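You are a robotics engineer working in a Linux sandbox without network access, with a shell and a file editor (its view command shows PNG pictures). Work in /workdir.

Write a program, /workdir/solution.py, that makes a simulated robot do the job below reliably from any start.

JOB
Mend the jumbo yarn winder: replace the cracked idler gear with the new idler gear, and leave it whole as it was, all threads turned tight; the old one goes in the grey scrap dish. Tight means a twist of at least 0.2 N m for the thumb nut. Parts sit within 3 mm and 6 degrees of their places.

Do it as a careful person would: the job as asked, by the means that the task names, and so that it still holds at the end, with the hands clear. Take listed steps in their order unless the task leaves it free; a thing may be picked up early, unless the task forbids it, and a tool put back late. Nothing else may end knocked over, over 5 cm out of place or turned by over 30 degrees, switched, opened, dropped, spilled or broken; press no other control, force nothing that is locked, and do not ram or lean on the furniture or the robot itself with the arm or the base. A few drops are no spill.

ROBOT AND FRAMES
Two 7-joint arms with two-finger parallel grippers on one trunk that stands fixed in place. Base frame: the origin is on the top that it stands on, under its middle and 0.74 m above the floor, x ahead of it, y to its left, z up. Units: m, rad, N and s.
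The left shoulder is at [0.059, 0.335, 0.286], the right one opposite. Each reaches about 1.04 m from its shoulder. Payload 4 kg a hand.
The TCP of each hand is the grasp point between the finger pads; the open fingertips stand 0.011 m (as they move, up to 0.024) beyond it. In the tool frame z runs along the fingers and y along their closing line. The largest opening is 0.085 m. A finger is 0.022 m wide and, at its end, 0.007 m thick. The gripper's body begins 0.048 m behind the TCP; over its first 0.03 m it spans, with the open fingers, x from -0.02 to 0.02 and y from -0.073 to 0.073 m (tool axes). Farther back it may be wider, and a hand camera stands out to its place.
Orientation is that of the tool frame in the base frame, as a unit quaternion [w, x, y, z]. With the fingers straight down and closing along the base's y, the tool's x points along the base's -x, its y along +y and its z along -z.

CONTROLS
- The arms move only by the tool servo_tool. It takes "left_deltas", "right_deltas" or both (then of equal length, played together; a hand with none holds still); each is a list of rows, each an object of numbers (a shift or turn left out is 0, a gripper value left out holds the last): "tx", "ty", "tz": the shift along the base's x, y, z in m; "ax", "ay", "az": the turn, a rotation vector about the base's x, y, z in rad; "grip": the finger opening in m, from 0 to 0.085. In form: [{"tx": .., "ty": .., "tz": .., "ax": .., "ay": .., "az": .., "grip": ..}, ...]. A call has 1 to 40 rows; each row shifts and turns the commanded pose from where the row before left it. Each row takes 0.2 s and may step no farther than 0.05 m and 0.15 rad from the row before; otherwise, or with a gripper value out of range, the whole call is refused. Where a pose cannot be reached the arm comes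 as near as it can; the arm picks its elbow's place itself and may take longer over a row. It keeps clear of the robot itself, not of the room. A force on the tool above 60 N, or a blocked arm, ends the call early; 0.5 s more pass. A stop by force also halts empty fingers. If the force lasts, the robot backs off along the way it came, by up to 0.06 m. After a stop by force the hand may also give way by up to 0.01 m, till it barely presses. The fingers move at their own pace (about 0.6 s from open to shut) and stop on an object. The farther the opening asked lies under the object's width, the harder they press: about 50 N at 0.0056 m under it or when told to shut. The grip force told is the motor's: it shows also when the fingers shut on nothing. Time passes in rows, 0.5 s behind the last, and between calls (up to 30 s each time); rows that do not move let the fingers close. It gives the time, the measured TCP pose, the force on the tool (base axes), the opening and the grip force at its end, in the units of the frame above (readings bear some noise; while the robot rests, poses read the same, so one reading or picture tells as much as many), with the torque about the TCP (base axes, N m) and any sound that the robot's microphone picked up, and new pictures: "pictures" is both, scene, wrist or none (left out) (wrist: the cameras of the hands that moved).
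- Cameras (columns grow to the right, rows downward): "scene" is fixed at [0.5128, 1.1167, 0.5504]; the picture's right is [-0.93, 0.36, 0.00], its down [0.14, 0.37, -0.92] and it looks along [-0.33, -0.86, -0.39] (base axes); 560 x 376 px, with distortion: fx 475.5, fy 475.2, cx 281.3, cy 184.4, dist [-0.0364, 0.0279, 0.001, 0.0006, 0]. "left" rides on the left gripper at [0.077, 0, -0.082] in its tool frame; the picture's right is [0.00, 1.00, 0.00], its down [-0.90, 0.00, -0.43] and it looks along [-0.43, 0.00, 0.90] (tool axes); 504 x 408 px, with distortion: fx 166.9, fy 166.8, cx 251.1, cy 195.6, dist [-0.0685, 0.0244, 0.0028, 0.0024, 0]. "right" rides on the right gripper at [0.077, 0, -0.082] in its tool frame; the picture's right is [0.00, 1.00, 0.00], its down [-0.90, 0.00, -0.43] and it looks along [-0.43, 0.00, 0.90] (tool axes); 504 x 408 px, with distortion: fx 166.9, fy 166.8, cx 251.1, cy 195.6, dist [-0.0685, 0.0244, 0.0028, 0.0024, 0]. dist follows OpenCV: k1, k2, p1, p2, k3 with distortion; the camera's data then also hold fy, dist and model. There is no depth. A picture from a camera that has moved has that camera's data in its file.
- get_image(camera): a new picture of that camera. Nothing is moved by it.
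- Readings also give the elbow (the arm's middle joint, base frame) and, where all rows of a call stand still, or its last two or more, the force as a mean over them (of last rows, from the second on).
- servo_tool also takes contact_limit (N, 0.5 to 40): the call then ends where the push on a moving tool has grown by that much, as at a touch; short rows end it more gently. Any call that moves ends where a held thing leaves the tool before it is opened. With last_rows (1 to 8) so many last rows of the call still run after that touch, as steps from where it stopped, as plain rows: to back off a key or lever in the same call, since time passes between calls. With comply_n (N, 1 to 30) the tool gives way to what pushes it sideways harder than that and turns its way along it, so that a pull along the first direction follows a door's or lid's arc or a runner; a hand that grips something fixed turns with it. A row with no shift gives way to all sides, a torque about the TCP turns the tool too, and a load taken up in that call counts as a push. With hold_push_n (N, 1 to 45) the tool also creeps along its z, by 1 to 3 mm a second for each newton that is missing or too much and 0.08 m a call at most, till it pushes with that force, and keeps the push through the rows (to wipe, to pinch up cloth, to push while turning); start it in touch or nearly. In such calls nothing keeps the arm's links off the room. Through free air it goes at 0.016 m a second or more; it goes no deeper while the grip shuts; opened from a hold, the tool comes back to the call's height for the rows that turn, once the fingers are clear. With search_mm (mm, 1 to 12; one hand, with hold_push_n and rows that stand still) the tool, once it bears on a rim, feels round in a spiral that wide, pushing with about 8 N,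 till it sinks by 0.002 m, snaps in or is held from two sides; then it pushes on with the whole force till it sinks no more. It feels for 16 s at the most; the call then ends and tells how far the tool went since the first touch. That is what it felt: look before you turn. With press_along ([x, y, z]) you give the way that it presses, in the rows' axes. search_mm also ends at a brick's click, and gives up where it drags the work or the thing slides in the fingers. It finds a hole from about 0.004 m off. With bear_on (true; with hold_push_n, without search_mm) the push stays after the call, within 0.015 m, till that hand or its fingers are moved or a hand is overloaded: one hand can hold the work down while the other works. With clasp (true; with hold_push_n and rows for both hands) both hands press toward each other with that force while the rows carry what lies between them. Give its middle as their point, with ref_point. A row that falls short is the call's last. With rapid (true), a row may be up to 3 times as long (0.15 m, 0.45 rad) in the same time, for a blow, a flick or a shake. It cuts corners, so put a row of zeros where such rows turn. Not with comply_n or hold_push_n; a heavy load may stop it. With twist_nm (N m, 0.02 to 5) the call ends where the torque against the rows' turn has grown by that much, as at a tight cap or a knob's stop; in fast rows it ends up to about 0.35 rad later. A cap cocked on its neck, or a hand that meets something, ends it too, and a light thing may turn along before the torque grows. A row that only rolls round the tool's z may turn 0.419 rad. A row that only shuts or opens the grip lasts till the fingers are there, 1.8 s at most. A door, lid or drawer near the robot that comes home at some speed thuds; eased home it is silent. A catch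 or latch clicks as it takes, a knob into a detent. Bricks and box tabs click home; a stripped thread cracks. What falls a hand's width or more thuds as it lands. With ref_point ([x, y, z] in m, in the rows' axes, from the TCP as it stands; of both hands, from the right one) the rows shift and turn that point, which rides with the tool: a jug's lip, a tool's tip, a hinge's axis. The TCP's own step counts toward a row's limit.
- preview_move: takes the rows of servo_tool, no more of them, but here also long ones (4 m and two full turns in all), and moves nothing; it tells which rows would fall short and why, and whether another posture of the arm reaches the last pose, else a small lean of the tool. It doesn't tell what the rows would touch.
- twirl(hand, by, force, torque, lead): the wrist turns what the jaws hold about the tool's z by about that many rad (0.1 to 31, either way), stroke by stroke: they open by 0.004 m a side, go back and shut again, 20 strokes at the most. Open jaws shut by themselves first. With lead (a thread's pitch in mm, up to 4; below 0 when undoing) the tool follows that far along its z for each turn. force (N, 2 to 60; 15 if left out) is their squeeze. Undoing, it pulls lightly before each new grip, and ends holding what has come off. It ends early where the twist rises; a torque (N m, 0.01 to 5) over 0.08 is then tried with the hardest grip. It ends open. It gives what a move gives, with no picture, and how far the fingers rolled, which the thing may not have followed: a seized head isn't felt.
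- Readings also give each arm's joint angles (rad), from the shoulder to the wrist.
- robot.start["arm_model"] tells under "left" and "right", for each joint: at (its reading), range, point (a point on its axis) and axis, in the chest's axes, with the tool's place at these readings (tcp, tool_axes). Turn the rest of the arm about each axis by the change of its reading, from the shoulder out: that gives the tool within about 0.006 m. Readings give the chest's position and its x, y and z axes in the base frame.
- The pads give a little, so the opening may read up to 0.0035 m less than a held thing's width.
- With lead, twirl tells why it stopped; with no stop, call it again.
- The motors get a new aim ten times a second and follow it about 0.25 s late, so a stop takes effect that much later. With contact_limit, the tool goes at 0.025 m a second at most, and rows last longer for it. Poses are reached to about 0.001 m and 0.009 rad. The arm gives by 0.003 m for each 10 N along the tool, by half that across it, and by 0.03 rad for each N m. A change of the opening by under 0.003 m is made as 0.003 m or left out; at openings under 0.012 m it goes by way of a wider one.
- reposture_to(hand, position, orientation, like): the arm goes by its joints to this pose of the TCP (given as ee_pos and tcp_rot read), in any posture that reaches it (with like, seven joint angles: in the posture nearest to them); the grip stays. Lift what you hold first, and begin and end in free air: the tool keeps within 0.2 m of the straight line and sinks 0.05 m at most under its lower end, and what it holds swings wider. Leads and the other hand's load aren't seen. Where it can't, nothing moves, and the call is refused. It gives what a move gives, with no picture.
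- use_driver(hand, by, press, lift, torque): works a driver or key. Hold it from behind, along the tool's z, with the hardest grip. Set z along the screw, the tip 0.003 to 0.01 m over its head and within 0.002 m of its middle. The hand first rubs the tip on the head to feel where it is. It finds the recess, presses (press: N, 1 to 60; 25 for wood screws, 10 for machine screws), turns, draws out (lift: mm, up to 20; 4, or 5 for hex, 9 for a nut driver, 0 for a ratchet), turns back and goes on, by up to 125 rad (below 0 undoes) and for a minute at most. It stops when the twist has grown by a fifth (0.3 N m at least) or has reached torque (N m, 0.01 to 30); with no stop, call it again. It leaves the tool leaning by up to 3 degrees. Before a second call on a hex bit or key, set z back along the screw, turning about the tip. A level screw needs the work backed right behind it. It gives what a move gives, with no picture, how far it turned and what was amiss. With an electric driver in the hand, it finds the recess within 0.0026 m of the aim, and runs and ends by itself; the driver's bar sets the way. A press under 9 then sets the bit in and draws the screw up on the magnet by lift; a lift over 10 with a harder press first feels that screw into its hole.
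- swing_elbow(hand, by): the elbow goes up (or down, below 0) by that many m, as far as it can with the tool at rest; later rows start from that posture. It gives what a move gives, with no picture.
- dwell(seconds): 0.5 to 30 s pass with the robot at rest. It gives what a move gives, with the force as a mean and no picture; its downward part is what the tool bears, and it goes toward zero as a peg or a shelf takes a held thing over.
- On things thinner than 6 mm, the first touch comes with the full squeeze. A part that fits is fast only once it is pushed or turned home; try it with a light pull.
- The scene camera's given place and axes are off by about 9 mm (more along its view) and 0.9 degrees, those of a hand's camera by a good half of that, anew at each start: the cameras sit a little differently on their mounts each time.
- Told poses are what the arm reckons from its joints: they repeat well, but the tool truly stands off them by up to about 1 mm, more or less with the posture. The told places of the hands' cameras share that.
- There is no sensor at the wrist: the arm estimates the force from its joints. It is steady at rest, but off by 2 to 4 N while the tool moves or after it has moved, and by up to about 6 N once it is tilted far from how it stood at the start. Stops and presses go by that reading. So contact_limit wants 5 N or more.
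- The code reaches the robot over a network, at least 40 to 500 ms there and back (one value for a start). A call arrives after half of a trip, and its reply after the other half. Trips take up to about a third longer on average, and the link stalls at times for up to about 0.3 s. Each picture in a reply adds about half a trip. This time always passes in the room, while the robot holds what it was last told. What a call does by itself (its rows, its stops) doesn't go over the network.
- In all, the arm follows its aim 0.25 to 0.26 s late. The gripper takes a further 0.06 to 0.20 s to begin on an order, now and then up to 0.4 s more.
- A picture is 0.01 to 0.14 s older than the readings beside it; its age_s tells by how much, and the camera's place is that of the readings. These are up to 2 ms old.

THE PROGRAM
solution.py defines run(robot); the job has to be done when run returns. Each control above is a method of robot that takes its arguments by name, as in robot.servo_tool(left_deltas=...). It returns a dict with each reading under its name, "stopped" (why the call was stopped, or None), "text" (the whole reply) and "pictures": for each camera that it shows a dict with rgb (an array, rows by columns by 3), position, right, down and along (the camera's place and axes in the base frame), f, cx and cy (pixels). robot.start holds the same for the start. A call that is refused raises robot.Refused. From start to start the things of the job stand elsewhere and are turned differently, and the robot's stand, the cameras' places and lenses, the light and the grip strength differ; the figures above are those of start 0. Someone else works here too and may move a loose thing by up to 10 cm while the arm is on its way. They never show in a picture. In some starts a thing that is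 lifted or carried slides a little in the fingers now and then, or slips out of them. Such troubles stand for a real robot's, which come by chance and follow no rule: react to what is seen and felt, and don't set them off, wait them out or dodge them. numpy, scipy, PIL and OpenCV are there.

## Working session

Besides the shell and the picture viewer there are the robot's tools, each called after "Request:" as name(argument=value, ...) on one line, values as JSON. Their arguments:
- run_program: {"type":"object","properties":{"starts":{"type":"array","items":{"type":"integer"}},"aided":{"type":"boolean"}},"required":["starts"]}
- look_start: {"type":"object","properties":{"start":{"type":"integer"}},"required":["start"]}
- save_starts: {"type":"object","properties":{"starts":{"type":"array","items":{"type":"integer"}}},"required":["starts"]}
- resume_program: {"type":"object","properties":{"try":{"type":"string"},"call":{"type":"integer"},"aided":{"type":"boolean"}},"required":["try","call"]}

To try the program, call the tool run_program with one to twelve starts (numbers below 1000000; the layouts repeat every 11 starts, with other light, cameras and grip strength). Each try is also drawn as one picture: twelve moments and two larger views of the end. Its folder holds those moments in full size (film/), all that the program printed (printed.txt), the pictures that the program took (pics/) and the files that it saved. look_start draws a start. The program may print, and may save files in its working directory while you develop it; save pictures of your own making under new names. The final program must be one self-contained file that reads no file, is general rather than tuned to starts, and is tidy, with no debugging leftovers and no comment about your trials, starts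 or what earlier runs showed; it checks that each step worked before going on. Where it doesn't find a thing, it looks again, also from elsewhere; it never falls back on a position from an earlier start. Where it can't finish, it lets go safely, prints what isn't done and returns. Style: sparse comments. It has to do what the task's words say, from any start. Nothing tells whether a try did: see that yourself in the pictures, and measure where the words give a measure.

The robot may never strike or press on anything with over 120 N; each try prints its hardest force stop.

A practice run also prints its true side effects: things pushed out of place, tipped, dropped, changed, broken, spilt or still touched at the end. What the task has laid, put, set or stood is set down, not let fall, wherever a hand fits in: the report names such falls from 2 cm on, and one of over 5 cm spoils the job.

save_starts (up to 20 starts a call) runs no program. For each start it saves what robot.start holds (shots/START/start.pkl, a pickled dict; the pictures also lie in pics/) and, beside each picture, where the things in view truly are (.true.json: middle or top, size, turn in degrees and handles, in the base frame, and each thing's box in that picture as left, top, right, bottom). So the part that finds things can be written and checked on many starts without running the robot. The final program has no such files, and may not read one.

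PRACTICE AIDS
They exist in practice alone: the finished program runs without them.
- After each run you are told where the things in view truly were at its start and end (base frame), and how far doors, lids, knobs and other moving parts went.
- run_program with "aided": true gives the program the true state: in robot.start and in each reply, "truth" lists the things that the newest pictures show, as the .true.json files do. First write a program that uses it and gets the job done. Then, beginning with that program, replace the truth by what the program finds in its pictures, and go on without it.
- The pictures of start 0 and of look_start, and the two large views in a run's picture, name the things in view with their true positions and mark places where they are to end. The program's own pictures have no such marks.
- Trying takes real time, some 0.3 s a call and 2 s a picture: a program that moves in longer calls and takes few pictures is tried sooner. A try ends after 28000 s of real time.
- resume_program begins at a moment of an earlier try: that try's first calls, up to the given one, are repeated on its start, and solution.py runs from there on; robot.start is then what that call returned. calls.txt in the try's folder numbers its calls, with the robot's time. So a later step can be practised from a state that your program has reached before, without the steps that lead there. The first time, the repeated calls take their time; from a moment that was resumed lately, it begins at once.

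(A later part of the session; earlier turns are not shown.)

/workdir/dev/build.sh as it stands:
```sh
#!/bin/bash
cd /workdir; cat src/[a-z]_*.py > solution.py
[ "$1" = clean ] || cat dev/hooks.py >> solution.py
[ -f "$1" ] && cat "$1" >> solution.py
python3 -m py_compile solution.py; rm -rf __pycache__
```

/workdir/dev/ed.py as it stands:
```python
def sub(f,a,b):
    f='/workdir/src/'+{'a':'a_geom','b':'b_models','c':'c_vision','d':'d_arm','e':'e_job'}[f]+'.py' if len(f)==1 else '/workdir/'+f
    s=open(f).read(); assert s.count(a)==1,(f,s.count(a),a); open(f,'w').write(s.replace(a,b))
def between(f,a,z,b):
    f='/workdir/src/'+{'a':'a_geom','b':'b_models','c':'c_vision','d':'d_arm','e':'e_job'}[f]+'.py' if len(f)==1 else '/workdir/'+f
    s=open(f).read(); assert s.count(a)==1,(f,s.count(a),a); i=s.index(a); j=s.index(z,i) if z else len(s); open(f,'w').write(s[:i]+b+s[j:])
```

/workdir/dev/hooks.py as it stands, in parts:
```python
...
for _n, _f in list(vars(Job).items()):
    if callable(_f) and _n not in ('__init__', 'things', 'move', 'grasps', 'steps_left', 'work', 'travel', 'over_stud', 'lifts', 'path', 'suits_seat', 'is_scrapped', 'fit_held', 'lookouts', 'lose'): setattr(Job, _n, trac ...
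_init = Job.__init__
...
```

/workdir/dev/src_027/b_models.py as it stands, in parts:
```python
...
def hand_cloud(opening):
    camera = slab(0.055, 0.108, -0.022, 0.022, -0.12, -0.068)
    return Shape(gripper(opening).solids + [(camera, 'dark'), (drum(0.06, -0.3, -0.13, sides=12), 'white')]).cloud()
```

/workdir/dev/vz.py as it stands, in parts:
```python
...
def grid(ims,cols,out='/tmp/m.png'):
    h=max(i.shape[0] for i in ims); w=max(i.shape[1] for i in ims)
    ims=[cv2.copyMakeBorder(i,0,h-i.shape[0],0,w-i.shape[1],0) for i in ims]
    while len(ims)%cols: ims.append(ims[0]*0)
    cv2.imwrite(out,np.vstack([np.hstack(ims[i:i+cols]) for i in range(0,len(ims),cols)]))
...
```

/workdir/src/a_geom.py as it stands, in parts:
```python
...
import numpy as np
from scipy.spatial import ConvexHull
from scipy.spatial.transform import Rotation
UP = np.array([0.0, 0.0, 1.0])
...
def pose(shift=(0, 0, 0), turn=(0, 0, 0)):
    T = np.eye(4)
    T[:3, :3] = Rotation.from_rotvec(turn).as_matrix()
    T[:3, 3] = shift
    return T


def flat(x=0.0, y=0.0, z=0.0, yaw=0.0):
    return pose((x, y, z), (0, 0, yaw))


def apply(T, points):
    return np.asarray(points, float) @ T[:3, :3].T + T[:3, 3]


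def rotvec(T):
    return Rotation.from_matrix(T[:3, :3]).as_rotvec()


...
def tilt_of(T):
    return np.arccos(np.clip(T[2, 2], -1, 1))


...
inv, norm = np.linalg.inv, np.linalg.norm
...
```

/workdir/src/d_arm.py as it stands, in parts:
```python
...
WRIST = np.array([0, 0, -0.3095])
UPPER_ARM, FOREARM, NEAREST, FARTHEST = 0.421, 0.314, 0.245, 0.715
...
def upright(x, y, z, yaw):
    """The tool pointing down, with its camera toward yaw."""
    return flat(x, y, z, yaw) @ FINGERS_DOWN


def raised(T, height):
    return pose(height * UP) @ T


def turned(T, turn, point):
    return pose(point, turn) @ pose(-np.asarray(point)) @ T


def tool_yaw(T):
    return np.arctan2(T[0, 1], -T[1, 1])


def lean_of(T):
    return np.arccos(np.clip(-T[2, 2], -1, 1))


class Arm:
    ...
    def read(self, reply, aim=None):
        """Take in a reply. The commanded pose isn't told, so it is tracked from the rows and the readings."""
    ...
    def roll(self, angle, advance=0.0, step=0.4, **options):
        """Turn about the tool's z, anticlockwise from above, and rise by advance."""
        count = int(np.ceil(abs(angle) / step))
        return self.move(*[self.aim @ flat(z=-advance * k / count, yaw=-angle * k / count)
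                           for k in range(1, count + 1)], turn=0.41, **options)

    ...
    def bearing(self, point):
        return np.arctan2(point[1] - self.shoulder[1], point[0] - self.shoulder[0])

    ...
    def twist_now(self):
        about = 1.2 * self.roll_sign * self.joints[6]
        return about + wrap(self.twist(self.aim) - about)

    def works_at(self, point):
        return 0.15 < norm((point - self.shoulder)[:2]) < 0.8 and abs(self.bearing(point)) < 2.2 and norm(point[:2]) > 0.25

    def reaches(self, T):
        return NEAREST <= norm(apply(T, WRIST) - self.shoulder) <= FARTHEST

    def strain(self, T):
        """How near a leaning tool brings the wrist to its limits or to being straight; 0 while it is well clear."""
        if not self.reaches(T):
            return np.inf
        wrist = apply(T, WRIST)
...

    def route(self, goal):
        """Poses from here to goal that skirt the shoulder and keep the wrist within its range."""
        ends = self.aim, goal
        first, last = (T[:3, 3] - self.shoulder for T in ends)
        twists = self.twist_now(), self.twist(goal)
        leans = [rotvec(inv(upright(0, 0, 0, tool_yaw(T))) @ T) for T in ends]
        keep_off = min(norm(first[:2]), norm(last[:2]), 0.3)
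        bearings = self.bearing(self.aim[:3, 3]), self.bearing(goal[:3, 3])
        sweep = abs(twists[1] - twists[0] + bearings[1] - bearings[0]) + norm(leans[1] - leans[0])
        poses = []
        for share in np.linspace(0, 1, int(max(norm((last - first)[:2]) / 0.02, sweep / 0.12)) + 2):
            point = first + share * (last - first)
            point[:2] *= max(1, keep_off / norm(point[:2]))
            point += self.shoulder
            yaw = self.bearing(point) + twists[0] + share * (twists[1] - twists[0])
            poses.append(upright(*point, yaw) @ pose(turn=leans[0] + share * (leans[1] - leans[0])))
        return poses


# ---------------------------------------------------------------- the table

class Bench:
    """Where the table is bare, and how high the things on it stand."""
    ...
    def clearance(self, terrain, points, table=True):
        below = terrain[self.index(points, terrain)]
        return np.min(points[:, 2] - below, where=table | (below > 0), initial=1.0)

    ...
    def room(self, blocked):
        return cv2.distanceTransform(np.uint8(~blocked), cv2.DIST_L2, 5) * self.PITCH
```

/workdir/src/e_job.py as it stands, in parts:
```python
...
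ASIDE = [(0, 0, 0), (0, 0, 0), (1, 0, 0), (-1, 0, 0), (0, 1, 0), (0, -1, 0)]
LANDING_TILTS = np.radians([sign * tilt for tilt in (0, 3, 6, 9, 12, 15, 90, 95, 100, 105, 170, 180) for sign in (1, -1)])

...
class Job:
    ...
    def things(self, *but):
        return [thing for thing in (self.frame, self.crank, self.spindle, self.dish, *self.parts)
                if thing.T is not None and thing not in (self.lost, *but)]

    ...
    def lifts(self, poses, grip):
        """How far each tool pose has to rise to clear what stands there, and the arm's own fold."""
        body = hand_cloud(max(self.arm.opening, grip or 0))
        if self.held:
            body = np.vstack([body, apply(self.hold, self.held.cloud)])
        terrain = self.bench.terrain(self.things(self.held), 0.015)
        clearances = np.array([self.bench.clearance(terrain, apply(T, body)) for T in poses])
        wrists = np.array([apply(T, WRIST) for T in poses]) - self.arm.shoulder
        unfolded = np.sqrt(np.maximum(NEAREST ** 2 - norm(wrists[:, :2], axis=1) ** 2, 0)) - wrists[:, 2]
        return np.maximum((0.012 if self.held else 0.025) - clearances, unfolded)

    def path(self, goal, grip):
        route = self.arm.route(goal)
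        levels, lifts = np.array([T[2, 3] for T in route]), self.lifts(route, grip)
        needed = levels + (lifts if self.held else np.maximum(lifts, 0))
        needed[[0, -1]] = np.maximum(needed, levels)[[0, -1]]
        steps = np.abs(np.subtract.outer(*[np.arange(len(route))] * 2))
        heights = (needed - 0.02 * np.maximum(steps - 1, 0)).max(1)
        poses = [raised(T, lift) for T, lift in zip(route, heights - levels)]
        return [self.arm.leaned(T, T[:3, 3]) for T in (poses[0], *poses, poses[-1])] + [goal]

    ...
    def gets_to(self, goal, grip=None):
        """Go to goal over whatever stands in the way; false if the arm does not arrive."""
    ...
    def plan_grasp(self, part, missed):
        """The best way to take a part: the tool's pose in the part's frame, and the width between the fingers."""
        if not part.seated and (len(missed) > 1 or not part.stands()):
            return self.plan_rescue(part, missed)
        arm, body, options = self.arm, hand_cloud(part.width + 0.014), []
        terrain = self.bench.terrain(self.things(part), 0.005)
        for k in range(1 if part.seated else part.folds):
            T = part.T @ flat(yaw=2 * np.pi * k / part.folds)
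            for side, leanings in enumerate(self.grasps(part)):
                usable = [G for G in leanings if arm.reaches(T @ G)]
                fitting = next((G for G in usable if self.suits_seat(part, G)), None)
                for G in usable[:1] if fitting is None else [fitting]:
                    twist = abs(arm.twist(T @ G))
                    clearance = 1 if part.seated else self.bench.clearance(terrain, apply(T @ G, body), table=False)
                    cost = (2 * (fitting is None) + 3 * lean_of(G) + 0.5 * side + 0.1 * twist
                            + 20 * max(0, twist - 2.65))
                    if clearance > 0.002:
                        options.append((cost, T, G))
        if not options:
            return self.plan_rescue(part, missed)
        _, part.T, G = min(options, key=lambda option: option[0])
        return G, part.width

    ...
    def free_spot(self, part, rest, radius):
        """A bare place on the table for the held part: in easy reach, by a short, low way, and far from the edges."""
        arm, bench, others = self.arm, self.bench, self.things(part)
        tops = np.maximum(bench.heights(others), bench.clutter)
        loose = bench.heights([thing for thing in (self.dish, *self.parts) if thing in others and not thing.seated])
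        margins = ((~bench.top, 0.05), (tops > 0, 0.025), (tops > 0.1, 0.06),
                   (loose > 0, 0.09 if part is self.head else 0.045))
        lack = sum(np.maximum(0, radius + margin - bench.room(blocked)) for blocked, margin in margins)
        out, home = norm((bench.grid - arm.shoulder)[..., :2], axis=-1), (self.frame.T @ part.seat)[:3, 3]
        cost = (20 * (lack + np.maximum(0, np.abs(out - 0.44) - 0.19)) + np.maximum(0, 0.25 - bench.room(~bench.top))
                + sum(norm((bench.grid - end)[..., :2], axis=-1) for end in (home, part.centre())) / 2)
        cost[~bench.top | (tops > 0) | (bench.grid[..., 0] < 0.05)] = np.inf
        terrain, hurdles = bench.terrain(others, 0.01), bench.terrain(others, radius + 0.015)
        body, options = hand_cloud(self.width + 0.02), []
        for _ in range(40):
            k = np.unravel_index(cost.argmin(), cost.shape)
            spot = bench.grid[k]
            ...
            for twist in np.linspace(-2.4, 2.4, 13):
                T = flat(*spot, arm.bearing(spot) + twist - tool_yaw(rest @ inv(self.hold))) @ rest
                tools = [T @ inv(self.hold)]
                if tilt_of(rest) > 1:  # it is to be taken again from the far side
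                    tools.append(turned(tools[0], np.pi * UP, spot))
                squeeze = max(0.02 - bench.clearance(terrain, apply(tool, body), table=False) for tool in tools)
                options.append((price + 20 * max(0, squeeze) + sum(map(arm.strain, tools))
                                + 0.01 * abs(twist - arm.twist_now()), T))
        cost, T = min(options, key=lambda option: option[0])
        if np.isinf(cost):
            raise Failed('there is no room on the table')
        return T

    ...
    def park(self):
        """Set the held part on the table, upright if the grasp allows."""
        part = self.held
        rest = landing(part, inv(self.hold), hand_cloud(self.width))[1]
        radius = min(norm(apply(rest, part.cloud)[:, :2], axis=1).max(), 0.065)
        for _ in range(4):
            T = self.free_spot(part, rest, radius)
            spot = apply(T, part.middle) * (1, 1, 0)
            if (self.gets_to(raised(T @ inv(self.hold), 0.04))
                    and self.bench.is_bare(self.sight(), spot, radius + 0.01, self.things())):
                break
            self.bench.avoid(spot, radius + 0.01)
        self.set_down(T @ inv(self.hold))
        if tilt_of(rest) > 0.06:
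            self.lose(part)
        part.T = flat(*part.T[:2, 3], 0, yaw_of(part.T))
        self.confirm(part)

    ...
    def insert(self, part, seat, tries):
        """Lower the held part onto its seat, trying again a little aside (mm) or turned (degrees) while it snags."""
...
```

```bash
cd /workdir && cat > /tmp/e1.py <<'E'
from ed import *
sub('a','from scipy.spatial import ConvexHull','from scipy.sparse import csr_matrix\nfrom scipy.sparse.csgraph import dijkstra\nfrom scipy.spatial import ConvexHull')
between('d','    def works_at','    def reaches','''    def works_at(self, point):
        out = norm((point - self.shoulder)[:2])
        return 0.15 < out < 0.8 and abs(self.bearing(point)) < 2.2 and norm(point[:2]) > 0.25

    def fold(self, wrists):
        """How far the wrist has to rise from these places for the arm to fold that far."""
        wrists = wrists - self.shoulder
        return np.sqrt(np.maximum(NEAREST ** 2 - norm(wrists[..., :2], axis=-1) ** 2, 0)) - wrists[..., 2]

''')
sub('d','''        return np.arctan2(point[1] - self.shoulder[1], point[0] - self.shoulder[0])''','''        return np.arctan2(point[..., 1] - self.shoulder[1], point[..., 0] - self.shoulder[0])''')
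between('d','    def route','''

# ---------------------------------------------------------------- the table''','''    def turn_to(self, goal):
        """The tool's turn on the way to goal that keeps the wrist within its range."""
        return self.twist(goal) + self.bearing(goal[:3, 3]) - self.twist_now() - self.bearing(self.aim[:3, 3])

    def direct(self, goal):
        """A track of (turn, x, y) to goal that only skirts the shoulder."""
        points = np.linspace(self.aim[:3, 3], goal[:3, 3]) - self.shoulder
        out = norm(points[:, :2], axis=1)
        points = points * np.maximum(1, min(out[0], out[-1], 0.3) / out)[:, None] + self.shoulder
        swing = self.bearing(points) - self.bearing(points[0])
        return np.c_[swing + np.linspace(0, self.turn_to(goal) - swing[-1]), points[:, :2]]

    def route(self, goal, track=None):
        """Evenly spaced poses from here to goal, along a track."""
        track = self.direct(goal) if track is None else track
        first, last = (np.r_[T[2, 3], rotvec(inv(upright(0, 0, 0, tool_yaw(T))) @ T)] for T in (self.aim, goal))
        run = np.r_[0, np.cumsum(np.abs(np.diff(track, axis=0) / (0.12, 0.018, 0.018)).max(1))] + 1e-9
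        poses = []
        for share in np.linspace(0, 1, int(run[-1] + norm((last - first)[1:]) / 0.2) + 2):
            turn, x, y = (np.interp(share * run[-1], run, values) for values in track.T)
            z, *lean = first + share * (last - first)
            poses.append(upright(x, y, z, tool_yaw(self.aim) + turn) @ pose(turn=lean))
        return poses
''')
s=open('src/d_arm.py').read()+'''

class Ways:
    """The best ways to carry a load from where it is: short, low over the table, and away from its edges."""

    PITCH, HALF = np.array([0.3, 0.015, 0.015]), np.array([18, 36, 36])  # in turn, x and y

    def __init__(self, arm, bench, things, load, hand):
        self.arm, self.start = arm, np.r_[0, arm.aim[:2, 3]]
        size = 2 * self.HALF + 1
        self.nodes = self.start + self.PITCH * (np.moveaxis(np.indices(size), 0, -1) - self.HALF)
        places, terrain = self.nodes[0][..., [1, 2, 0]] * (1, 1, 0), bench.terrain(things, 0.025)
        ground, edges = (cell_map[bench.index(places, cell_map)] for cell_map in (terrain, bench.room(~bench.top)))
        grounded = pose(-np.r_[self.start[1:], apply(arm.aim, load)[:, 2].min()]) @ arm.aim
        body, lifts, barred = apply(grounded, np.vstack([load, hand])), [], []
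        for turn in self.nodes[:, 0, 0, 0]:
            points = apply(flat(yaw=turn), body[body[:, 2].argsort()])
            columns, lowest = np.unique((points[:, :2] / self.PITCH[1:]).round().astype(int), True, axis=0)
            needs = [np.roll(ground, -column, (0, 1)) - z for column, z in zip(columns, points[lowest, 2])]
            wrists = places + apply(flat(yaw=turn) @ grounded, WRIST)
            twists = arm.twist_now() + turn + arm.bearing(arm.aim[:3, 3]) - arm.bearing(places)
            lifts.append(np.max(needs + [arm.fold(wrists)], 0))
            barred.append((np.abs(twists) > 2.75) | (norm(wrists - arm.shoulder, axis=-1) > FARTHEST))
        risks = (0.02 + np.array(lifts) + 0.5 * np.maximum(0.1 - edges, 0) + barred).ravel()
        index = np.arange(risks.size).reshape(size)
        steps = np.array([(1, 0, 0), (0, 1, 0), (0, 0, 1), (0, 1, 1), (0, 1, -1)])
        tails = np.tile(index[:-1, :-1, 1:-1].reshape(-1, 1), len(steps))
        heads = tails + steps @ (size[1] * size[2], size[2], 1)
        rows = norm(steps * (2, 0.75, 0.75), axis=1) + np.abs(risks[tails] - risks[heads]) / 0.04
        graph = csr_matrix(((rows * (risks[tails] + risks[heads]) / 2).ravel(), (tails.ravel(), heads.ravel())),
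                           (risks.size,) * 2)
        self.prices, self.before = dijkstra(graph, False, risks.size // 2, return_predecessors=True)

    def node(self, turn, points):
        cell = (np.stack(np.broadcast_arrays(turn, points[..., 0], points[..., 1]), -1) - self.start) / self.PITCH
        return np.ravel_multi_index(np.moveaxis(cell.round().astype(int) + self.HALF, -1, 0), 2 * self.HALF + 1, 'clip')

    def price(self, goal):
        return self.prices[self.node(self.arm.turn_to(goal), goal[:3, 3])]

    def track(self, goal):
        end = np.r_[self.arm.turn_to(goal), goal[:2, 3]]
        trail = [self.node(end[0], end[1:])]
        while self.before[trail[0]] >= 0:
            trail.insert(0, self.before[trail[0]])
        track = np.vstack([self.start, self.nodes.reshape(-1, 3)[trail[1:-1]], end])
        for _ in range(3):
            track[1:-1] = (track[:-2] + 2 * track[1:-1] + track[2:]) / 4
        return track
'''
open('src/d_arm.py','w').write(s)
between('e','''        wrists = np.array([apply(T, WRIST) for T in poses]) - self''','''        levels, lifts''','''        folds = self.arm.fold(np.array([apply(T, WRIST) for T in poses]))
        return np.maximum((0.012 if self.held else 0.025) - clearances, folds)

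    def ways(self):
        load = apply(self.hold, self.held.cloud)
        return Ways(self.arm, self.bench, self.things(self.held), load, hand_cloud(self.width))

    def path(self, goal, grip):
        route = self.arm.route(goal, self.ways().track(goal) if self.held else None)
''')
sub('e','needed - 0.02 * np','needed - 0.03 * np')
between('e','''        out, home = norm(''','''        cost, T = min(options''','''        out, home = (norm((bench.grid - end)[..., :2], axis=-1) for end in (arm.shoulder, self.frame.T[:3, 3]))
        cost = 20 * (lack + np.maximum(0, np.abs(out - 0.44) - 0.19)) + home - np.minimum(bench.room(~bench.top), 0.25)
        cost[~bench.top | (tops > 0) | (bench.grid[..., 0] < 0.05)] = np.inf
        terrain, body, ways, options = bench.terrain(others, 0.01), hand_cloud(self.width + 0.02), self.ways(), []
        for _ in range(50):
            k = np.unravel_index(cost.argmin(), cost.shape)
            spot, price = bench.grid[k], cost[k]
            cost[norm(bench.grid - spot, axis=-1) < 0.03] = np.inf
            for twist in np.linspace(-2.4, 2.4, 13):
                T = flat(*spot, arm.bearing(spot) + twist - tool_yaw(rest @ inv(self.hold))) @ rest
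                tools = [T @ inv(self.hold)]
                if tilt_of(rest) > 1:  # it is to be taken again from the far side
                    tools.append(turned(tools[0], np.pi * UP, spot))
                squeeze = max(0.02 - bench.clearance(terrain, apply(tool, body), table=False) for tool in tools)
                strain = sum(map(arm.strain, tools))
                options.append((price + 20 * max(0, squeeze) + strain + 0.15 * ways.price(tools[0]), T))
''')
sub('e','self.gets_to(raised(T @ inv(self.hold), 0.04))','self.gets_to(raised(T @ inv(self.hold), 0.02))')
sub('e','''                    twist = abs(arm.twist(T @ G))
''','''                    twist = arm.twist(T @ G)
''')
sub('e','''                    cost = (2 * (fitting is None) + 3 * lean_of(G) + 0.5 * side + 0.1 * twist
                            + 20 * max(0, twist - 2.65))''','''                    cost = (2 * (fitting is None) + 3 * lean_of(G) + 0.5 * side + 20 * max(0, abs(twist) - 2.65)
                            + 0.1 * abs(twist - 2.2 * (part in self.nuts)))''')
sub('e','''LANDING_TILTS = np.radians([sign * tilt for tilt in (0, 3, 6, 9, 12, 15, 90, 95, 100, 105, 170, 180) for sign in (1, -1)])''','''LANDING_TILTS = np.radians(np.outer((0, 3, 6, 9, 12, 15, 90, 95, 100, 105, 170, 180), (1, -1))).ravel()''')
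sub('dev/hooks.py',"'grasps', 'steps_left', ","'grasps', 'steps_left', 'ways', ")
E
dev/py /tmp/e1.py && dev/py dev/carry.py
```

```text
025_start9
0.7s winding head   out len 148 top  91 meanfall  46 tw -2.3>-2.4 0.23s [9 9 9 9 5 4 4]
0.6s thumb nut      out len 291 top  80 meanfall  26 tw 2.5>0.4 0.23s [8 8 8 4 3 3 3 1 1 1 1 1 1 4 4]
0.6s thumb nut      out len 232 top  80 meanfall  32 tw 2.5>0.4 0.23s [8 8 8 7 6 4 1 1 1 1 1 1 4 4]
0.6s gear bridge    out len 343 top  91 meanfall  39 tw -2.5>-2.4 0.23s [9 9 9 9 4 3 3 3 3 4 4]
new gear       in  len 267 top  90 meanfall  24 tw -0.0>0.0 0.23s [1 1 1 1 1 3 3 4 4 4 6 8 9 7]
gear bridge    in  len 347 top  91 meanfall  36 tw -2.4>-2.5 0.23s [1 1 3 3 3 3 3 9 9 9 9 9]
thumb nut      in  len 310 top  97 meanfall  33 tw 0.7>2.5 0.19s [10 10  4  1  1  1  1  1  1  3  3  3  7  8  8  8]
thumb nut      in  len 190 top  80 meanfall  45 tw 2.3>2.5 0.22s [5 5 6 7 8 8 8]
winding head   in  len 148 top  91 meanfall  39 tw -2.4>-2.3 0.22s [1 1 5 9 9 9 9]
025_start10
0.6s winding head   out len 156 top  91 meanfall  46 tw -1.1>-0.8 0.22s [9 9 9 9 3 4 4]
0.6s thumb nut      out len 246 top  80 meanfall  29 tw 2.5>1.2 0.22s [8 8 8 4 3 3 3 1 1 1 4 4]
0.6s thumb nut      out len 280 top  80 meanfall  30 tw 2.5>1.6 0.22s [8 8 8 5 5 4 3 3 1 1 1 4 4]
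0.6s gear bridge    out len 430 top  91 meanfall  34 tw -1.3>-2.0 0.20s [9 9 9 9 3 3 3 3 1 1 1 4 4]
new gear       in  len 292 top  90 meanfall  27 tw -0.2>0.0 0.20s [1 1 1 1 3 3 4 4 4 8 9 9]
gear bridge    in  len 436 top  91 meanfall  31 tw -2.0>-1.3 0.19s [1 1 1 1 1 3 3 3 3 9 9 9 9]
thumb nut      in  len 268 top 103 meanfall  45 tw 1.7>2.5 0.19s [10 10  4  3  3  3  7  8  8  8]
thumb nut      in  len 279 top  80 meanfall  27 tw 2.2>2.5 0.18s [1 1 3 4 5 5 7 8 8 8]
winding head   in  len 159 top  91 meanfall  38 tw -0.8>-1.1 0.21s [1 1 5 9 9 9 9]
025_start12
0.7s winding head   out len 274 top  91 meanfall  34 tw 0.0>-1.6 0.24s [9 9 9 7 2 1 1 1 1 4 4]
0.6s thumb nut      out len 198 top  88 meanfall  35 tw 2.5>0.8 0.23s [8 8 9 9 8 4 1 1 4 4]
0.6s thumb nut      out len 174 top  80 meanfall  41 tw 2.5>2.0 0.23s [8 8 7 4 4 4]
0.7s gear bridge    out len 346 top  91 meanfall  47 tw -0.3>-0.8 0.25s [9 9 8 8 8 4 4 4 2 4 4]
new gear       in  len 187 top  90 meanfall  36 tw 0.2>0.0 0.24s [1 1 1 3 6 8 9 9 7]
gear bridge    in  len 333 top  91 meanfall  36 tw -0.8>-0.3 0.24s [1 1 1 1 1 5 8 9 9 9 9]
thumb nut      in  len 182 top  80 meanfall  34 tw 1.3>2.5 0.21s [4 4 4 8 8 8 8 8]
thumb nut      in  len 174 top  80 meanfall  40 tw 2.1>2.5 0.17s [4 4 4 7 8 8]
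winding head   in  len 289 top  91 meanfall  29 tw -1.6>0.0 0.21s [1 1 1 1 1 5 9 9 9 9]
```

View /tmp/m.png

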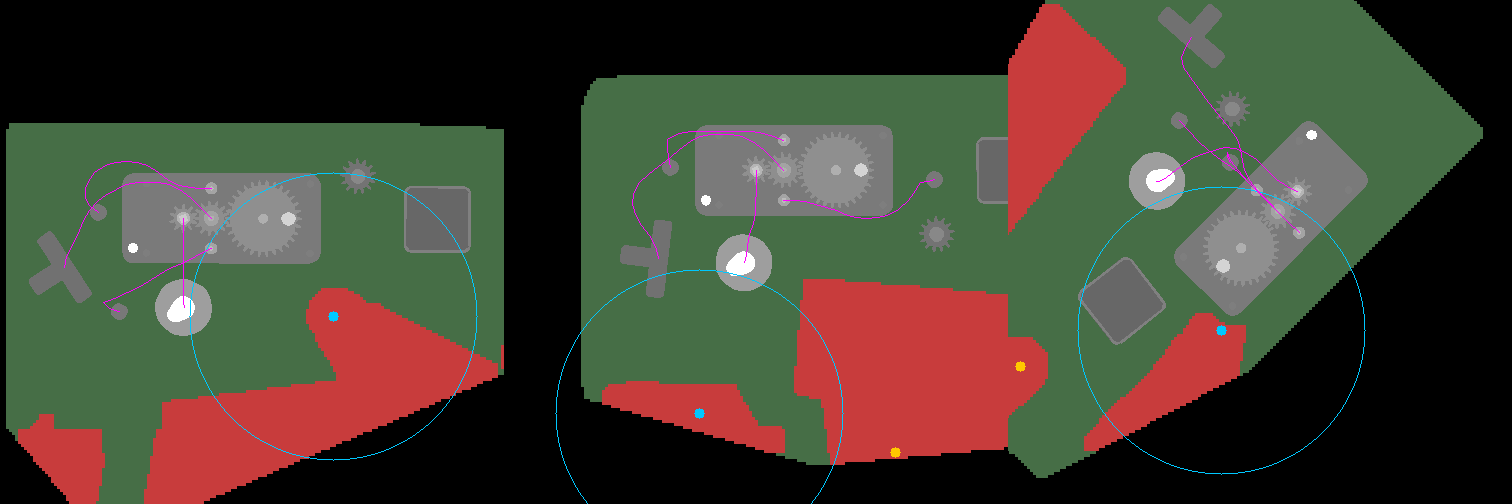

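```bash
cd /workdir && cat > /tmp/e1.py <<'E'
from ed import *
sub('e','''        terrain = self.bench.terrain(self.things(part), 0.005)
''','''        terrains = [self.bench.terrain(self.things(part), margin) for margin in (0.005, 0.02)]
''')
between('e','''                    clearance = 1 if part.seated''','''                        options.append((cost, T, G))''','''                    clearance, room = (self.bench.clearance(terrain, apply(T @ G, body), False) for terrain in terrains)
                    cost = (2 * (fitting is None) + 3 * lean_of(G) + 0.5 * side + 20 * max(0, abs(twist) - 2.65)
                            + 0.1 * abs(twist - 2.2 * (part in self.nuts)) - 5 * min(room, 0))
                    if part.seated or clearance > 0.002:
''')
E
dev/py /tmp/e1.py && dev/py dev/carry.py | grep " in " ; dev/build.sh
```

```text
new gear       in  len 267 top  90 meanfall  24 tw -0.0>0.0 0.20s [1 1 1 1 1 3 3 4 4 4 6 8 9 7]
gear bridge    in  len 347 top  91 meanfall  36 tw -2.4>-2.5 0.19s [1 1 3 3 3 3 3 9 9 9 9 9]
thumb nut      in  len 300 top  80 meanfall  22 tw 0.3>2.5 0.19s [1 1 1 1 1 1 1 1 2 3 3 3 8 8 8]
thumb nut      in  len 190 top  80 meanfall  45 tw 2.3>2.5 0.19s [5 5 6 7 8 8 8]
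winding head   in  len 148 top  91 meanfall  39 tw -2.4>-2.3 0.20s [1 1 5 9 9 9 9]
new gear       in  len 288 top  90 meanfall  33 tw 0.3>0.0 0.21s [1 1 3 4 4 4 6 8 9 7]
gear bridge    in  len 436 top  91 meanfall  31 tw -2.0>-1.3 0.22s [1 1 1 1 1 3 3 3 3 9 9 9 9]
thumb nut      in  len 256 top  80 meanfall  24 tw 1.4>2.5 0.20s [1 1 1 1 3 3 3 7 8 8 8]
thumb nut      in  len 279 top  80 meanfall  27 tw 2.2>2.5 0.21s [1 1 3 4 5 5 7 8 8 8]
winding head   in  len 159 top  91 meanfall  38 tw -0.8>-1.1 0.18s [1 1 5 9 9 9 9]
new gear       in  len 187 top  90 meanfall  36 tw 0.2>0.0 0.21s [1 1 1 3 6 8 9 9 7]
gear bridge    in  len 333 top  91 meanfall  36 tw -0.8>-0.3 0.21s [1 1 1 1 1 5 8 9 9 9 9]
thumb nut      in  len 187 top  80 meanfall  27 tw 0.9>2.5 0.21s [1 1 1 4 7 8 8 8 8]
thumb nut      in  len 174 top  80 meanfall  40 tw 2.1>2.5 0.20s [4 4 4 7 8 8]
winding head   in  len 289 top  91 meanfall  29 tw -1.6>0.0 0.18s [1 1 1 1 1 5 9 9 9 9]
```

Request:
run_program(starts=[100,101,102,103,104,105,106,107,108,109,110,111], aided=true)

```text
start 100: the program ran to its end; ended at 885 s after 320 calls; force stops 0; side effects: none; picture: runs/028_start100/film.png
truly, at the start (base frame, m): crank wheel middle [0.198, -0.368, 0.054], turned -45.0 degrees; spindle gear middle [0.292, -0.462, 0.05], turned -27.0 degrees; idler gear middle [0.43, -0.353, 0.014], turned 147.0 degrees; gear bridge middle [0.277, -0.446, 0.055], turned -45.0 degrees; winding head middle [0.293, -0.462, 0.125], turned -27.0 degrees; axle cap middle [0.198, -0.368, 0.051], turned -45.0 degrees; thumb nut middle [0.224, -0.464, 0.068], turned -45.0 degrees; thumb nut middle [0.295, -0.393, 0.068], turned -45.0 degrees; cracked idler gear middle [0.261, -0.428, 0.035], turned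 -45.0 degrees; grey scrap dish top [0.11, -0.169, 0.003], turned 128.0 degrees; winder leaflet middle [0.379, 0.018, 0.133], turned -38.0 degrees
truly, at the end (base frame, m): crank wheel middle [0.198, -0.368, 0.054], turned -45.0 degrees; spindle gear middle [0.292, -0.462, 0.05], turned -27.0 degrees; idler gear middle [0.259, -0.429, 0.035], turned 93.0 degrees; gear bridge middle [0.276, -0.446, 0.055], turned -45.0 degrees; winding head middle [0.318, -0.223, 0.062], turned -26.0 degrees; axle cap middle [0.198, -0.368, 0.051], turned -45.0 degrees; thumb nut middle [0.224, -0.464, 0.068], turned -94.0 degrees; thumb nut middle [0.295, -0.393, 0.068], turned 83.0 degrees; cracked idler gear middle [0.111, -0.167, 0.018], turned 53.0 degrees; grey scrap dish top [0.11, -0.169, 0.003], turned 128.0 degrees; grey scrap dish middle [0.11, -0.169, 0.011], turned 128.0 degrees
Stopped because a thumb nut bears only -0.03 N m. Not done: tighten a thumb nut; tighten a thumb nut; put back the winding head; check the result
t 884.7 looks 45

start 101: the program ran to its end; ended at 885 s after 322 calls; force stops 0; side effects: none; picture: runs/028_start101/film.png
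truly, at the start (base frame, m): crank wheel middle [0.22, 0.45, 0.054], turned 90.0 degrees; idler gear middle [0.332, 0.287, 0.014], turned -119.0 degrees; gear bridge middle [0.22, 0.561, 0.055], turned 90.0 degrees; winding head middle [0.22, 0.584, 0.125], turned 108.0 degrees; axle cap middle [0.22, 0.45, 0.051], turned 90.0 degrees; thumb nut middle [0.27, 0.537, 0.068], turned 90.0 degrees; thumb nut middle [0.17, 0.537, 0.068], turned 90.0 degrees; cracked idler gear middle [0.218, 0.537, 0.035], turned 90.0 degrees; grey scrap dish top [0.202, 0.264, 0.003], turned 173.0 degrees
truly, at the end (base frame, m): crank wheel middle [0.22, 0.45, 0.054], turned 90.0 degrees; spindle gear middle [0.22, 0.583, 0.05], turned 108.0 degrees; idler gear middle [0.219, 0.537, 0.035], turned 173.0 degrees; gear bridge middle [0.22, 0.561, 0.055], turned 90.0 degrees; winding head middle [0.073, 0.584, 0.062], turned 130.0 degrees; axle cap middle [0.22, 0.45, 0.051], turned 90.0 degrees; thumb nut middle [0.27, 0.537, 0.068], turned 23.0 degrees; thumb nut middle [0.17, 0.537, 0.068], turned -118.0 degrees; cracked idler gear middle [0.203, 0.264, 0.018], turned 98.0 degrees; grey scrap dish top [0.202, 0.264, 0.003], turned 173.0 degrees; winder leaflet middle [-0.139, 0.387, 0.133], turned 95.0 degrees; grey scrap dish middle [0.202, 0.264, 0.011], turned 173.0 degrees
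Stopped because a thumb nut bears only -0.13 N m. Not done: tighten a thumb nut; tighten a thumb nut; put back the winding head; check the result
t 885.1 looks 45

start 102: the program ran to its end; ended at 754 s after 319 calls; force stops 0; side effects: none; picture: runs/028_start102/film.png
truly, at the start (base frame, m): crank wheel middle [0.47, 0.1, 0.054], turned 90.0 degrees; spindle gear middle [0.47, 0.233, 0.05], turned 108.0 degrees; idler gear middle [0.353, -0.029, 0.014], turned 66.0 degrees; gear bridge middle [0.47, 0.211, 0.055], turned 90.0 degrees; winding head middle [0.47, 0.234, 0.125], turned 108.0 degrees; axle cap middle [0.47, 0.1, 0.051], turned 90.0 degrees; thumb nut middle [0.52, 0.187, 0.068], turned 90.0 degrees; thumb nut middle [0.42, 0.187, 0.068], turned 90.0 degrees; cracked idler gear middle [0.468, 0.187, 0.035], turned 90.0 degrees; grey scrap dish top [0.47, -0.19, 0.003], turned 90.0 degrees; winder leaflet middle [0.159, -0.019, 0.133], turned 90.0 degrees
truly, at the end (base frame, m): crank wheel middle [0.47, 0.1, 0.054], turned 90.0 degrees; spindle gear middle [0.47, 0.233, 0.05], turned 108.0 degrees; idler gear middle [0.47, 0.187, 0.035], turned 34.0 degrees; gear bridge middle [0.47, 0.211, 0.055], turned 90.0 degrees; winding head middle [0.323, 0.228, 0.062], turned 113.0 degrees; axle cap middle [0.47, 0.1, 0.051], turned 90.0 degrees; thumb nut middle [0.52, 0.187, 0.068], turned -36.0 degrees; thumb nut middle [0.42, 0.187, 0.068], turned -153.0 degrees; cracked idler gear middle [0.468, -0.188, 0.018], turned 70.0 degrees; grey scrap dish top [0.47, -0.19, 0.003], turned 90.0 degrees; winder leaflet middle [0.159, -0.019, 0.133], turned 90.0 degrees
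Stopped because a thumb nut bears only -0.26 N m. Not done: tighten a thumb nut; tighten a thumb nut; put back the winding head; check the result
t 753.7 looks 45

start 103: the program ran to its end; ended at 870 s after 351 calls; force stops 0; side effects: none; picture: runs/028_start103/film.png
truly, at the start (base frame, m): crank wheel middle [0.22, 0.45, 0.054], turned 90.0 degrees; spindle gear middle [0.22, 0.583, 0.05], turned 108.0 degrees; idler gear middle [0.352, 0.373, 0.014], turned 50.0 degrees; gear bridge middle [0.22, 0.561, 0.055], turned 90.0 degrees; winding head middle [0.22, 0.584, 0.125], turned 108.0 degrees; axle cap middle [0.22, 0.45, 0.051], turned 90.0 degrees; thumb nut middle [0.27, 0.537, 0.068], turned 90.0 degrees; thumb nut middle [0.17, 0.537, 0.068], turned 90.0 degrees; cracked idler gear middle [0.218, 0.537, 0.035], turned 90.0 degrees; grey scrap dish top [0.274, 0.214, 0.003], turned -145.0 degrees; grey scrap dish middle [0.274, 0.214, 0.011], turned -145.0 degrees; folded orange t-shirt middle [0.204, -0.143, 0.052], turned 90.0 degrees
truly, at the end (base frame, m): crank wheel middle [0.22, 0.45, 0.054], turned 90.0 degrees; spindle gear middle [0.22, 0.583, 0.05], turned 108.0 degrees; idler gear middle [0.22, 0.537, 0.035], turned -49.0 degrees; gear bridge middle [0.22, 0.561, 0.055], turned 90.0 degrees; winding head middle [0.072, 0.581, 0.062], turned 129.0 degrees; axle cap middle [0.22, 0.45, 0.051], turned 90.0 degrees; thumb nut middle [0.27, 0.537, 0.068], turned -140.0 degrees; thumb nut middle [0.17, 0.537, 0.068], turned -161.0 degrees; cracked idler gear middle [0.273, 0.216, 0.018], turned 94.0 degrees; grey scrap dish top [0.274, 0.214, 0.003], turned -145.0 degrees; grey scrap dish middle [0.274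, 0.214, 0.011], turned -145.0 degrees
Stopped because a thumb nut bears only -0.13 N m. Not done: tighten a thumb nut; put back the winding head; check the result
t 870.2 looks 45

start 104: the program ran to its end; ended at 927 s after 357 calls; force stops 0; side effects: none; picture: runs/028_start104/film.png
truly, at the start (base frame, m): crank wheel middle [0.47, 0.1, 0.054], turned 90.0 degrees; spindle gear middle [0.47, 0.233, 0.05], turned 108.0 degrees; idler gear middle [0.422, -0.06, 0.014], turned 81.0 degrees; gear bridge middle [0.47, 0.211, 0.055], turned 90.0 degrees; winding head middle [0.47, 0.234, 0.125], turned 108.0 degrees; axle cap middle [0.47, 0.1, 0.051], turned 90.0 degrees; thumb nut middle [0.52, 0.187, 0.068], turned 90.0 degrees; thumb nut middle [0.42, 0.187, 0.068], turned 90.0 degrees; cracked idler gear middle [0.468, 0.187, 0.035], turned 90.0 degrees; grey scrap dish top [0.47, -0.19, 0.003], turned 90.0 degrees; winder leaflet middle [0.199, -0.017, 0.133], turned 102.0 degrees; grey scrap dish middle [0.47, -0.19, 0.011], turned 90.0 degrees
truly, at the end (base frame, m): crank wheel middle [0.47, 0.1, 0.054], turned 90.0 degrees; spindle gear middle [0.47, 0.233, 0.05], turned 108.0 degrees; idler gear middle [0.47, 0.187, 0.035], turned 35.0 degrees; gear bridge middle [0.47, 0.211, 0.055], turned 90.0 degrees; winding head middle [0.312, 0.284, 0.062], turned 122.0 degrees; axle cap middle [0.47, 0.1, 0.051], turned 90.0 degrees; thumb nut middle [0.52, 0.187, 0.068], turned -141.0 degrees; thumb nut middle [0.42, 0.187, 0.068], turned -151.0 degrees; cracked idler gear middle [0.469, -0.189, 0.018], turned 71.0 degrees; grey scrap dish top [0.47, -0.19, 0.003], turned 90.0 degrees; winder leaflet middle [0.199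, -0.017, 0.133], turned 102.0 degrees
Stopped because a thumb nut bears only -0.09 N m. Not done: tighten a thumb nut; put back the winding head; check the result
t 927.4 looks 56

start 105: the program ran to its end; ended at 1098 s after 414 calls; force stops 0; side effects: none; picture: runs/028_start105/film.png
truly, at the start (base frame, m): crank wheel middle [0.22, 0.45, 0.054], turned 90.0 degrees; spindle gear middle [0.22, 0.583, 0.05], turned 108.0 degrees; idler gear middle [0.306, 0.287, 0.014], turned 43.0 degrees; gear bridge middle [0.22, 0.561, 0.055], turned 90.0 degrees; winding head middle [0.22, 0.584, 0.125], turned 108.0 degrees; axle cap middle [0.22, 0.45, 0.051], turned 90.0 degrees; thumb nut middle [0.27, 0.537, 0.068], turned 90.0 degrees; thumb nut middle [0.17, 0.537, 0.068], turned 90.0 degrees; cracked idler gear middle [0.218, 0.537, 0.035], turned 90.0 degrees; grey scrap dish top [0.172, 0.227, 0.003], turned -93.0 degrees; folded orange t-shirt middle [0.204, -0.143, 0.052], turned 90.0 degrees
truly, at the end (base frame, m): crank wheel middle [0.22, 0.45, 0.054], turned 90.0 degrees; spindle gear middle [0.22, 0.584, 0.05], turned 108.0 degrees; idler gear middle [0.22, 0.537, 0.035], turned -76.0 degrees; gear bridge middle [0.22, 0.561, 0.055], turned 90.0 degrees; winding head middle [0.071, 0.581, 0.062], turned 130.0 degrees; axle cap middle [0.22, 0.45, 0.051], turned 90.0 degrees; thumb nut middle [0.27, 0.537, 0.068], turned 33.0 degrees; thumb nut middle [0.17, 0.537, 0.068], turned 24.0 degrees; cracked idler gear middle [0.173, 0.226, 0.018], turned 81.0 degrees; grey scrap dish top [0.172, 0.227, 0.003], turned -93.0 degrees; winder leaflet middle [-0.159, 0.457, 0.133], turned 81.0 degrees; grey scrap dish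 middle [0.172, 0.227, 0.011], turned -93.0 degrees
Stopped because a thumb nut bears only -0.22 N m. Not done: tighten a thumb nut; tighten a thumb nut; put back the winding head; check the result
t 1097.8 looks 78

start 106: the program ran to its end; ended at 903 s after 318 calls; force stops 0; side effects: none; picture: runs/028_start106/film.png
truly, at the start (base frame, m): crank wheel middle [0.47, 0.1, 0.054], turned 90.0 degrees; spindle gear middle [0.47, 0.233, 0.05], turned 108.0 degrees; idler gear middle [0.493, -0.068, 0.014], turned 147.0 degrees; gear bridge middle [0.47, 0.211, 0.055], turned 90.0 degrees; winding head middle [0.47, 0.234, 0.125], turned 108.0 degrees; axle cap middle [0.47, 0.1, 0.051], turned 90.0 degrees; thumb nut middle [0.52, 0.187, 0.068], turned 90.0 degrees; thumb nut middle [0.42, 0.187, 0.068], turned 90.0 degrees; cracked idler gear middle [0.468, 0.187, 0.035], turned 90.0 degrees; grey scrap dish top [0.47, -0.19, 0.003], turned 90.0 degrees; winder leaflet middle [0.187, 0.025, 0.133], turned 98.0 degrees; grey scrap dish middle [0.47, -0.19, 0.011], turned 90.0 degrees
truly, at the end (base frame, m): crank wheel middle [0.47, 0.1, 0.054], turned 90.0 degrees; spindle gear middle [0.47, 0.233, 0.05], turned 108.0 degrees; idler gear middle [0.47, 0.187, 0.035], turned 90.0 degrees; gear bridge middle [0.47, 0.211, 0.055], turned 90.0 degrees; winding head middle [0.492, 0.405, 0.062], turned 97.0 degrees; axle cap middle [0.47, 0.1, 0.051], turned 90.0 degrees; thumb nut middle [0.52, 0.187, 0.068], turned -11.0 degrees; thumb nut middle [0.42, 0.187, 0.068], turned -129.0 degrees; cracked idler gear middle [0.469, -0.189, 0.018], turned 71.0 degrees; grey scrap dish top [0.47, -0.19, 0.003], turned 90.0 degrees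; winder leaflet middle [0.187, 0.025, 0.133], turned 98.0 degrees
Stopped because a thumb nut bears only -0.10 N m. Not done: tighten a thumb nut; tighten a thumb nut; put back the winding head; check the result
t 903.1 looks 45

start 107: the program ran to its end; ended at 852 s after 355 calls; force stops 0; side effects: none; picture: runs/028_start107/film.png
truly, at the start (base frame, m): crank wheel middle [0.22, 0.45, 0.054], turned 90.0 degrees; spindle gear middle [0.22, 0.583, 0.05], turned 108.0 degrees; idler gear middle [0.166, 0.276, 0.014], turned -75.0 degrees; gear bridge middle [0.22, 0.561, 0.055], turned 90.0 degrees; winding head middle [0.22, 0.584, 0.125], turned 108.0 degrees; axle cap middle [0.22, 0.45, 0.051], turned 90.0 degrees; thumb nut middle [0.27, 0.537, 0.068], turned 90.0 degrees; thumb nut middle [0.17, 0.537, 0.068], turned 90.0 degrees; cracked idler gear middle [0.218, 0.537, 0.035], turned 90.0 degrees; grey scrap dish top [0.22, 0.16, 0.003], turned 90.0 degrees
truly, at the end (base frame, m): crank wheel middle [0.22, 0.45, 0.054], turned 90.0 degrees; spindle gear middle [0.22, 0.583, 0.05], turned 108.0 degrees; idler gear middle [0.22, 0.537, 0.035], turned -159.0 degrees; gear bridge middle [0.22, 0.561, 0.055], turned 90.0 degrees; winding head middle [0.246, 0.756, 0.062], turned 108.0 degrees; axle cap middle [0.22, 0.45, 0.051], turned 90.0 degrees; thumb nut middle [0.27, 0.537, 0.068], turned 5.0 degrees; thumb nut middle [0.17, 0.537, 0.068], turned 41.0 degrees; cracked idler gear middle [0.219, 0.162, 0.018], turned 76.0 degrees; grey scrap dish top [0.22, 0.16, 0.003], turned 90.0 degrees; winder leaflet middle [-0.137, 0.525, 0.133], turned 79.0 degrees
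Stopped because a thumb nut bears only 0.03 N m. Not done: tighten a thumb nut; tighten a thumb nut; put back the winding head; check the result
t 851.6 looks 55

start 108: the program ran to its end; ended at 902 s after 326 calls; force stops 0; side effects: none; picture: runs/028_start108/film.png
truly, at the start (base frame, m): crank wheel middle [0.22, 0.45, 0.054], turned 90.0 degrees; spindle gear middle [0.22, 0.583, 0.05], turned 108.0 degrees; idler gear middle [0.291, 0.29, 0.014], turned -136.0 degrees; gear bridge middle [0.22, 0.561, 0.055], turned 90.0 degrees; winding head middle [0.22, 0.584, 0.125], turned 108.0 degrees; axle cap middle [0.22, 0.45, 0.051], turned 90.0 degrees; thumb nut middle [0.27, 0.537, 0.068], turned 90.0 degrees; thumb nut middle [0.17, 0.537, 0.068], turned 90.0 degrees; cracked idler gear middle [0.218, 0.537, 0.035], turned 90.0 degrees; grey scrap dish top [0.22, 0.16, 0.003], turned 90.0 degrees
truly, at the end (base frame, m): crank wheel middle [0.22, 0.45, 0.054], turned 90.0 degrees; spindle gear middle [0.22, 0.583, 0.05], turned 108.0 degrees; idler gear middle [0.22, 0.537, 0.035], turned 145.0 degrees; gear bridge middle [0.22, 0.561, 0.055], turned 90.0 degrees; winding head middle [0.073, 0.583, 0.062], turned 127.0 degrees; axle cap middle [0.22, 0.45, 0.051], turned 90.0 degrees; thumb nut middle [0.27, 0.537, 0.069], turned 22.0 degrees; thumb nut middle [0.17, 0.537, 0.068], turned -123.0 degrees; cracked idler gear middle [0.218, 0.161, 0.018], turned 76.0 degrees; grey scrap dish top [0.22, 0.16, 0.003], turned 90.0 degrees; winder leaflet middle [-0.155, 0.395, 0.133], turned 97.0 degrees
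Stopped because a thumb nut bears only -0.15 N m. Not done: tighten a thumb nut; tighten a thumb nut; put back the winding head; check the result
t 902.1 looks 46

start 109: the program ran to its end; ended at 960 s after 352 calls; force stops 0; side effects: none; picture: runs/028_start109/film.png
truly, at the start (base frame, m): crank wheel middle [0.47, 0.1, 0.054], turned 90.0 degrees; spindle gear middle [0.47, 0.233, 0.05], turned 108.0 degrees; idler gear middle [0.363, -0.069, 0.014], turned -135.0 degrees; gear bridge middle [0.47, 0.211, 0.055], turned 90.0 degrees; winding head middle [0.47, 0.234, 0.125], turned 108.0 degrees; axle cap middle [0.47, 0.1, 0.051], turned 90.0 degrees; thumb nut middle [0.52, 0.187, 0.068], turned 90.0 degrees; thumb nut middle [0.42, 0.187, 0.068], turned 90.0 degrees; cracked idler gear middle [0.468, 0.187, 0.035], turned 90.0 degrees; grey scrap dish top [0.47, -0.19, 0.003], turned 90.0 degrees; winder leaflet middle [0.177, -0.051, 0.133], turned 85.0 degrees; grey scrap dish middle [0.47, -0.19, 0.011], turned 90.0 degrees
truly, at the end (base frame, m): crank wheel middle [0.47, 0.1, 0.054], turned 90.0 degrees; idler gear middle [0.47, 0.187, 0.035], turned -160.0 degrees; gear bridge middle [0.47, 0.211, 0.055], turned 90.0 degrees; winding head middle [0.47, 0.234, 0.125], turned 106.0 degrees; axle cap middle [0.47, 0.1, 0.051], turned 90.0 degrees; thumb nut middle [0.52, 0.187, 0.068], turned -123.0 degrees; thumb nut middle [0.42, 0.187, 0.068], turned -177.0 degrees; cracked idler gear middle [0.469, -0.189, 0.018], turned 71.0 degrees; grey scrap dish top [0.47, -0.19, 0.003], turned 90.0 degrees; grey scrap dish middle [0.47, -0.19, 0.011], turned 90.0 degrees; winder leaflet middle [0.177, -0.051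, 0.133], turned 85.0 degrees; folded orange t-shirt middle [0.454, -0.493, 0.052], turned 90.0 degrees; folded orange t-shirt middle [0.452, -0.5, 0.031], turned 91.0 degrees; folded orange t-shirt middle [0.464, -0.494, 0.01], turned 89.0 degrees
t 957.6 looks 64

start 110: the program ran to its end; ended at 985 s after 386 calls; force stops 0; side effects: none; picture: runs/028_start110/film.png
truly, at the start (base frame, m): crank wheel middle [0.22, 0.45, 0.054], turned 90.0 degrees; spindle gear middle [0.22, 0.583, 0.05], turned 108.0 degrees; idler gear middle [0.165, 0.298, 0.014], turned -140.0 degrees; gear bridge middle [0.22, 0.561, 0.055], turned 90.0 degrees; winding head middle [0.22, 0.584, 0.125], turned 108.0 degrees; axle cap middle [0.22, 0.45, 0.051], turned 90.0 degrees; thumb nut middle [0.27, 0.537, 0.068], turned 90.0 degrees; thumb nut middle [0.17, 0.537, 0.068], turned 90.0 degrees; cracked idler gear middle [0.218, 0.537, 0.035], turned 90.0 degrees; grey scrap dish top [0.22, 0.16, 0.003], turned 90.0 degrees
truly, at the end (base frame, m): crank wheel middle [0.22, 0.45, 0.054], turned 90.0 degrees; spindle gear middle [0.22, 0.584, 0.05], turned 108.0 degrees; idler gear middle [0.219, 0.537, 0.035], turned 145.0 degrees; gear bridge middle [0.22, 0.561, 0.055], turned 90.0 degrees; winding head middle [0.073, 0.584, 0.062], turned 131.0 degrees; axle cap middle [0.22, 0.45, 0.051], turned 90.0 degrees; thumb nut middle [0.27, 0.537, 0.068], turned -164.0 degrees; thumb nut middle [0.17, 0.537, 0.068], turned 108.0 degrees; cracked idler gear middle [0.219, 0.162, 0.018], turned 75.0 degrees; grey scrap dish top [0.22, 0.16, 0.003], turned 90.0 degrees
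Stopped because a thumb nut bears only -0.03 N m. Not done: tighten a thumb nut; put back the winding head; check the result
t 985.3 looks 57

start 111: the program ran to its end; ended at 757 s after 321 calls; force stops 0; side effects: none; picture: runs/028_start111/film.png
truly, at the start (base frame, m): crank wheel middle [0.198, -0.368, 0.054], turned -45.0 degrees; spindle gear middle [0.292, -0.462, 0.05], turned -27.0 degrees; idler gear middle [0.43, -0.353, 0.014], turned 147.0 degrees; gear bridge middle [0.277, -0.446, 0.055], turned -45.0 degrees; winding head middle [0.293, -0.462, 0.125], turned -27.0 degrees; axle cap middle [0.198, -0.368, 0.051], turned -45.0 degrees; thumb nut middle [0.224, -0.464, 0.068], turned -45.0 degrees; thumb nut middle [0.295, -0.393, 0.068], turned -45.0 degrees; cracked idler gear middle [0.261, -0.428, 0.035], turned -45.0 degrees; grey scrap dish top [0.11, -0.169, 0.003], turned 128.0 degrees; winder leaflet middle [0.379, 0.018, 0.133], turned -38.0 degrees
truly, at the end (base frame, m): crank wheel middle [0.198, -0.368, 0.054], turned -45.0 degrees; spindle gear middle [0.293, -0.462, 0.05], turned -27.0 degrees; idler gear middle [0.259, -0.429, 0.035], turned 94.0 degrees; gear bridge middle [0.277, -0.446, 0.055], turned -45.0 degrees; winding head middle [0.309, -0.23, 0.062], turned -22.0 degrees; axle cap middle [0.198, -0.368, 0.051], turned -45.0 degrees; thumb nut middle [0.224, -0.464, 0.068], turned -98.0 degrees; thumb nut middle [0.295, -0.393, 0.068], turned 81.0 degrees; cracked idler gear middle [0.11, -0.166, 0.018], turned 56.0 degrees; grey scrap dish top [0.11, -0.169, 0.003], turned 128.0 degrees; grey scrap dish middle [0.11, -0.169, 0.011], turned 128.0 degrees
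Stopped because a thumb nut bears only -0.26 N m. Not done: tighten a thumb nut; tighten a thumb nut; put back the winding head; check the result
t 757.4 looks 45
```

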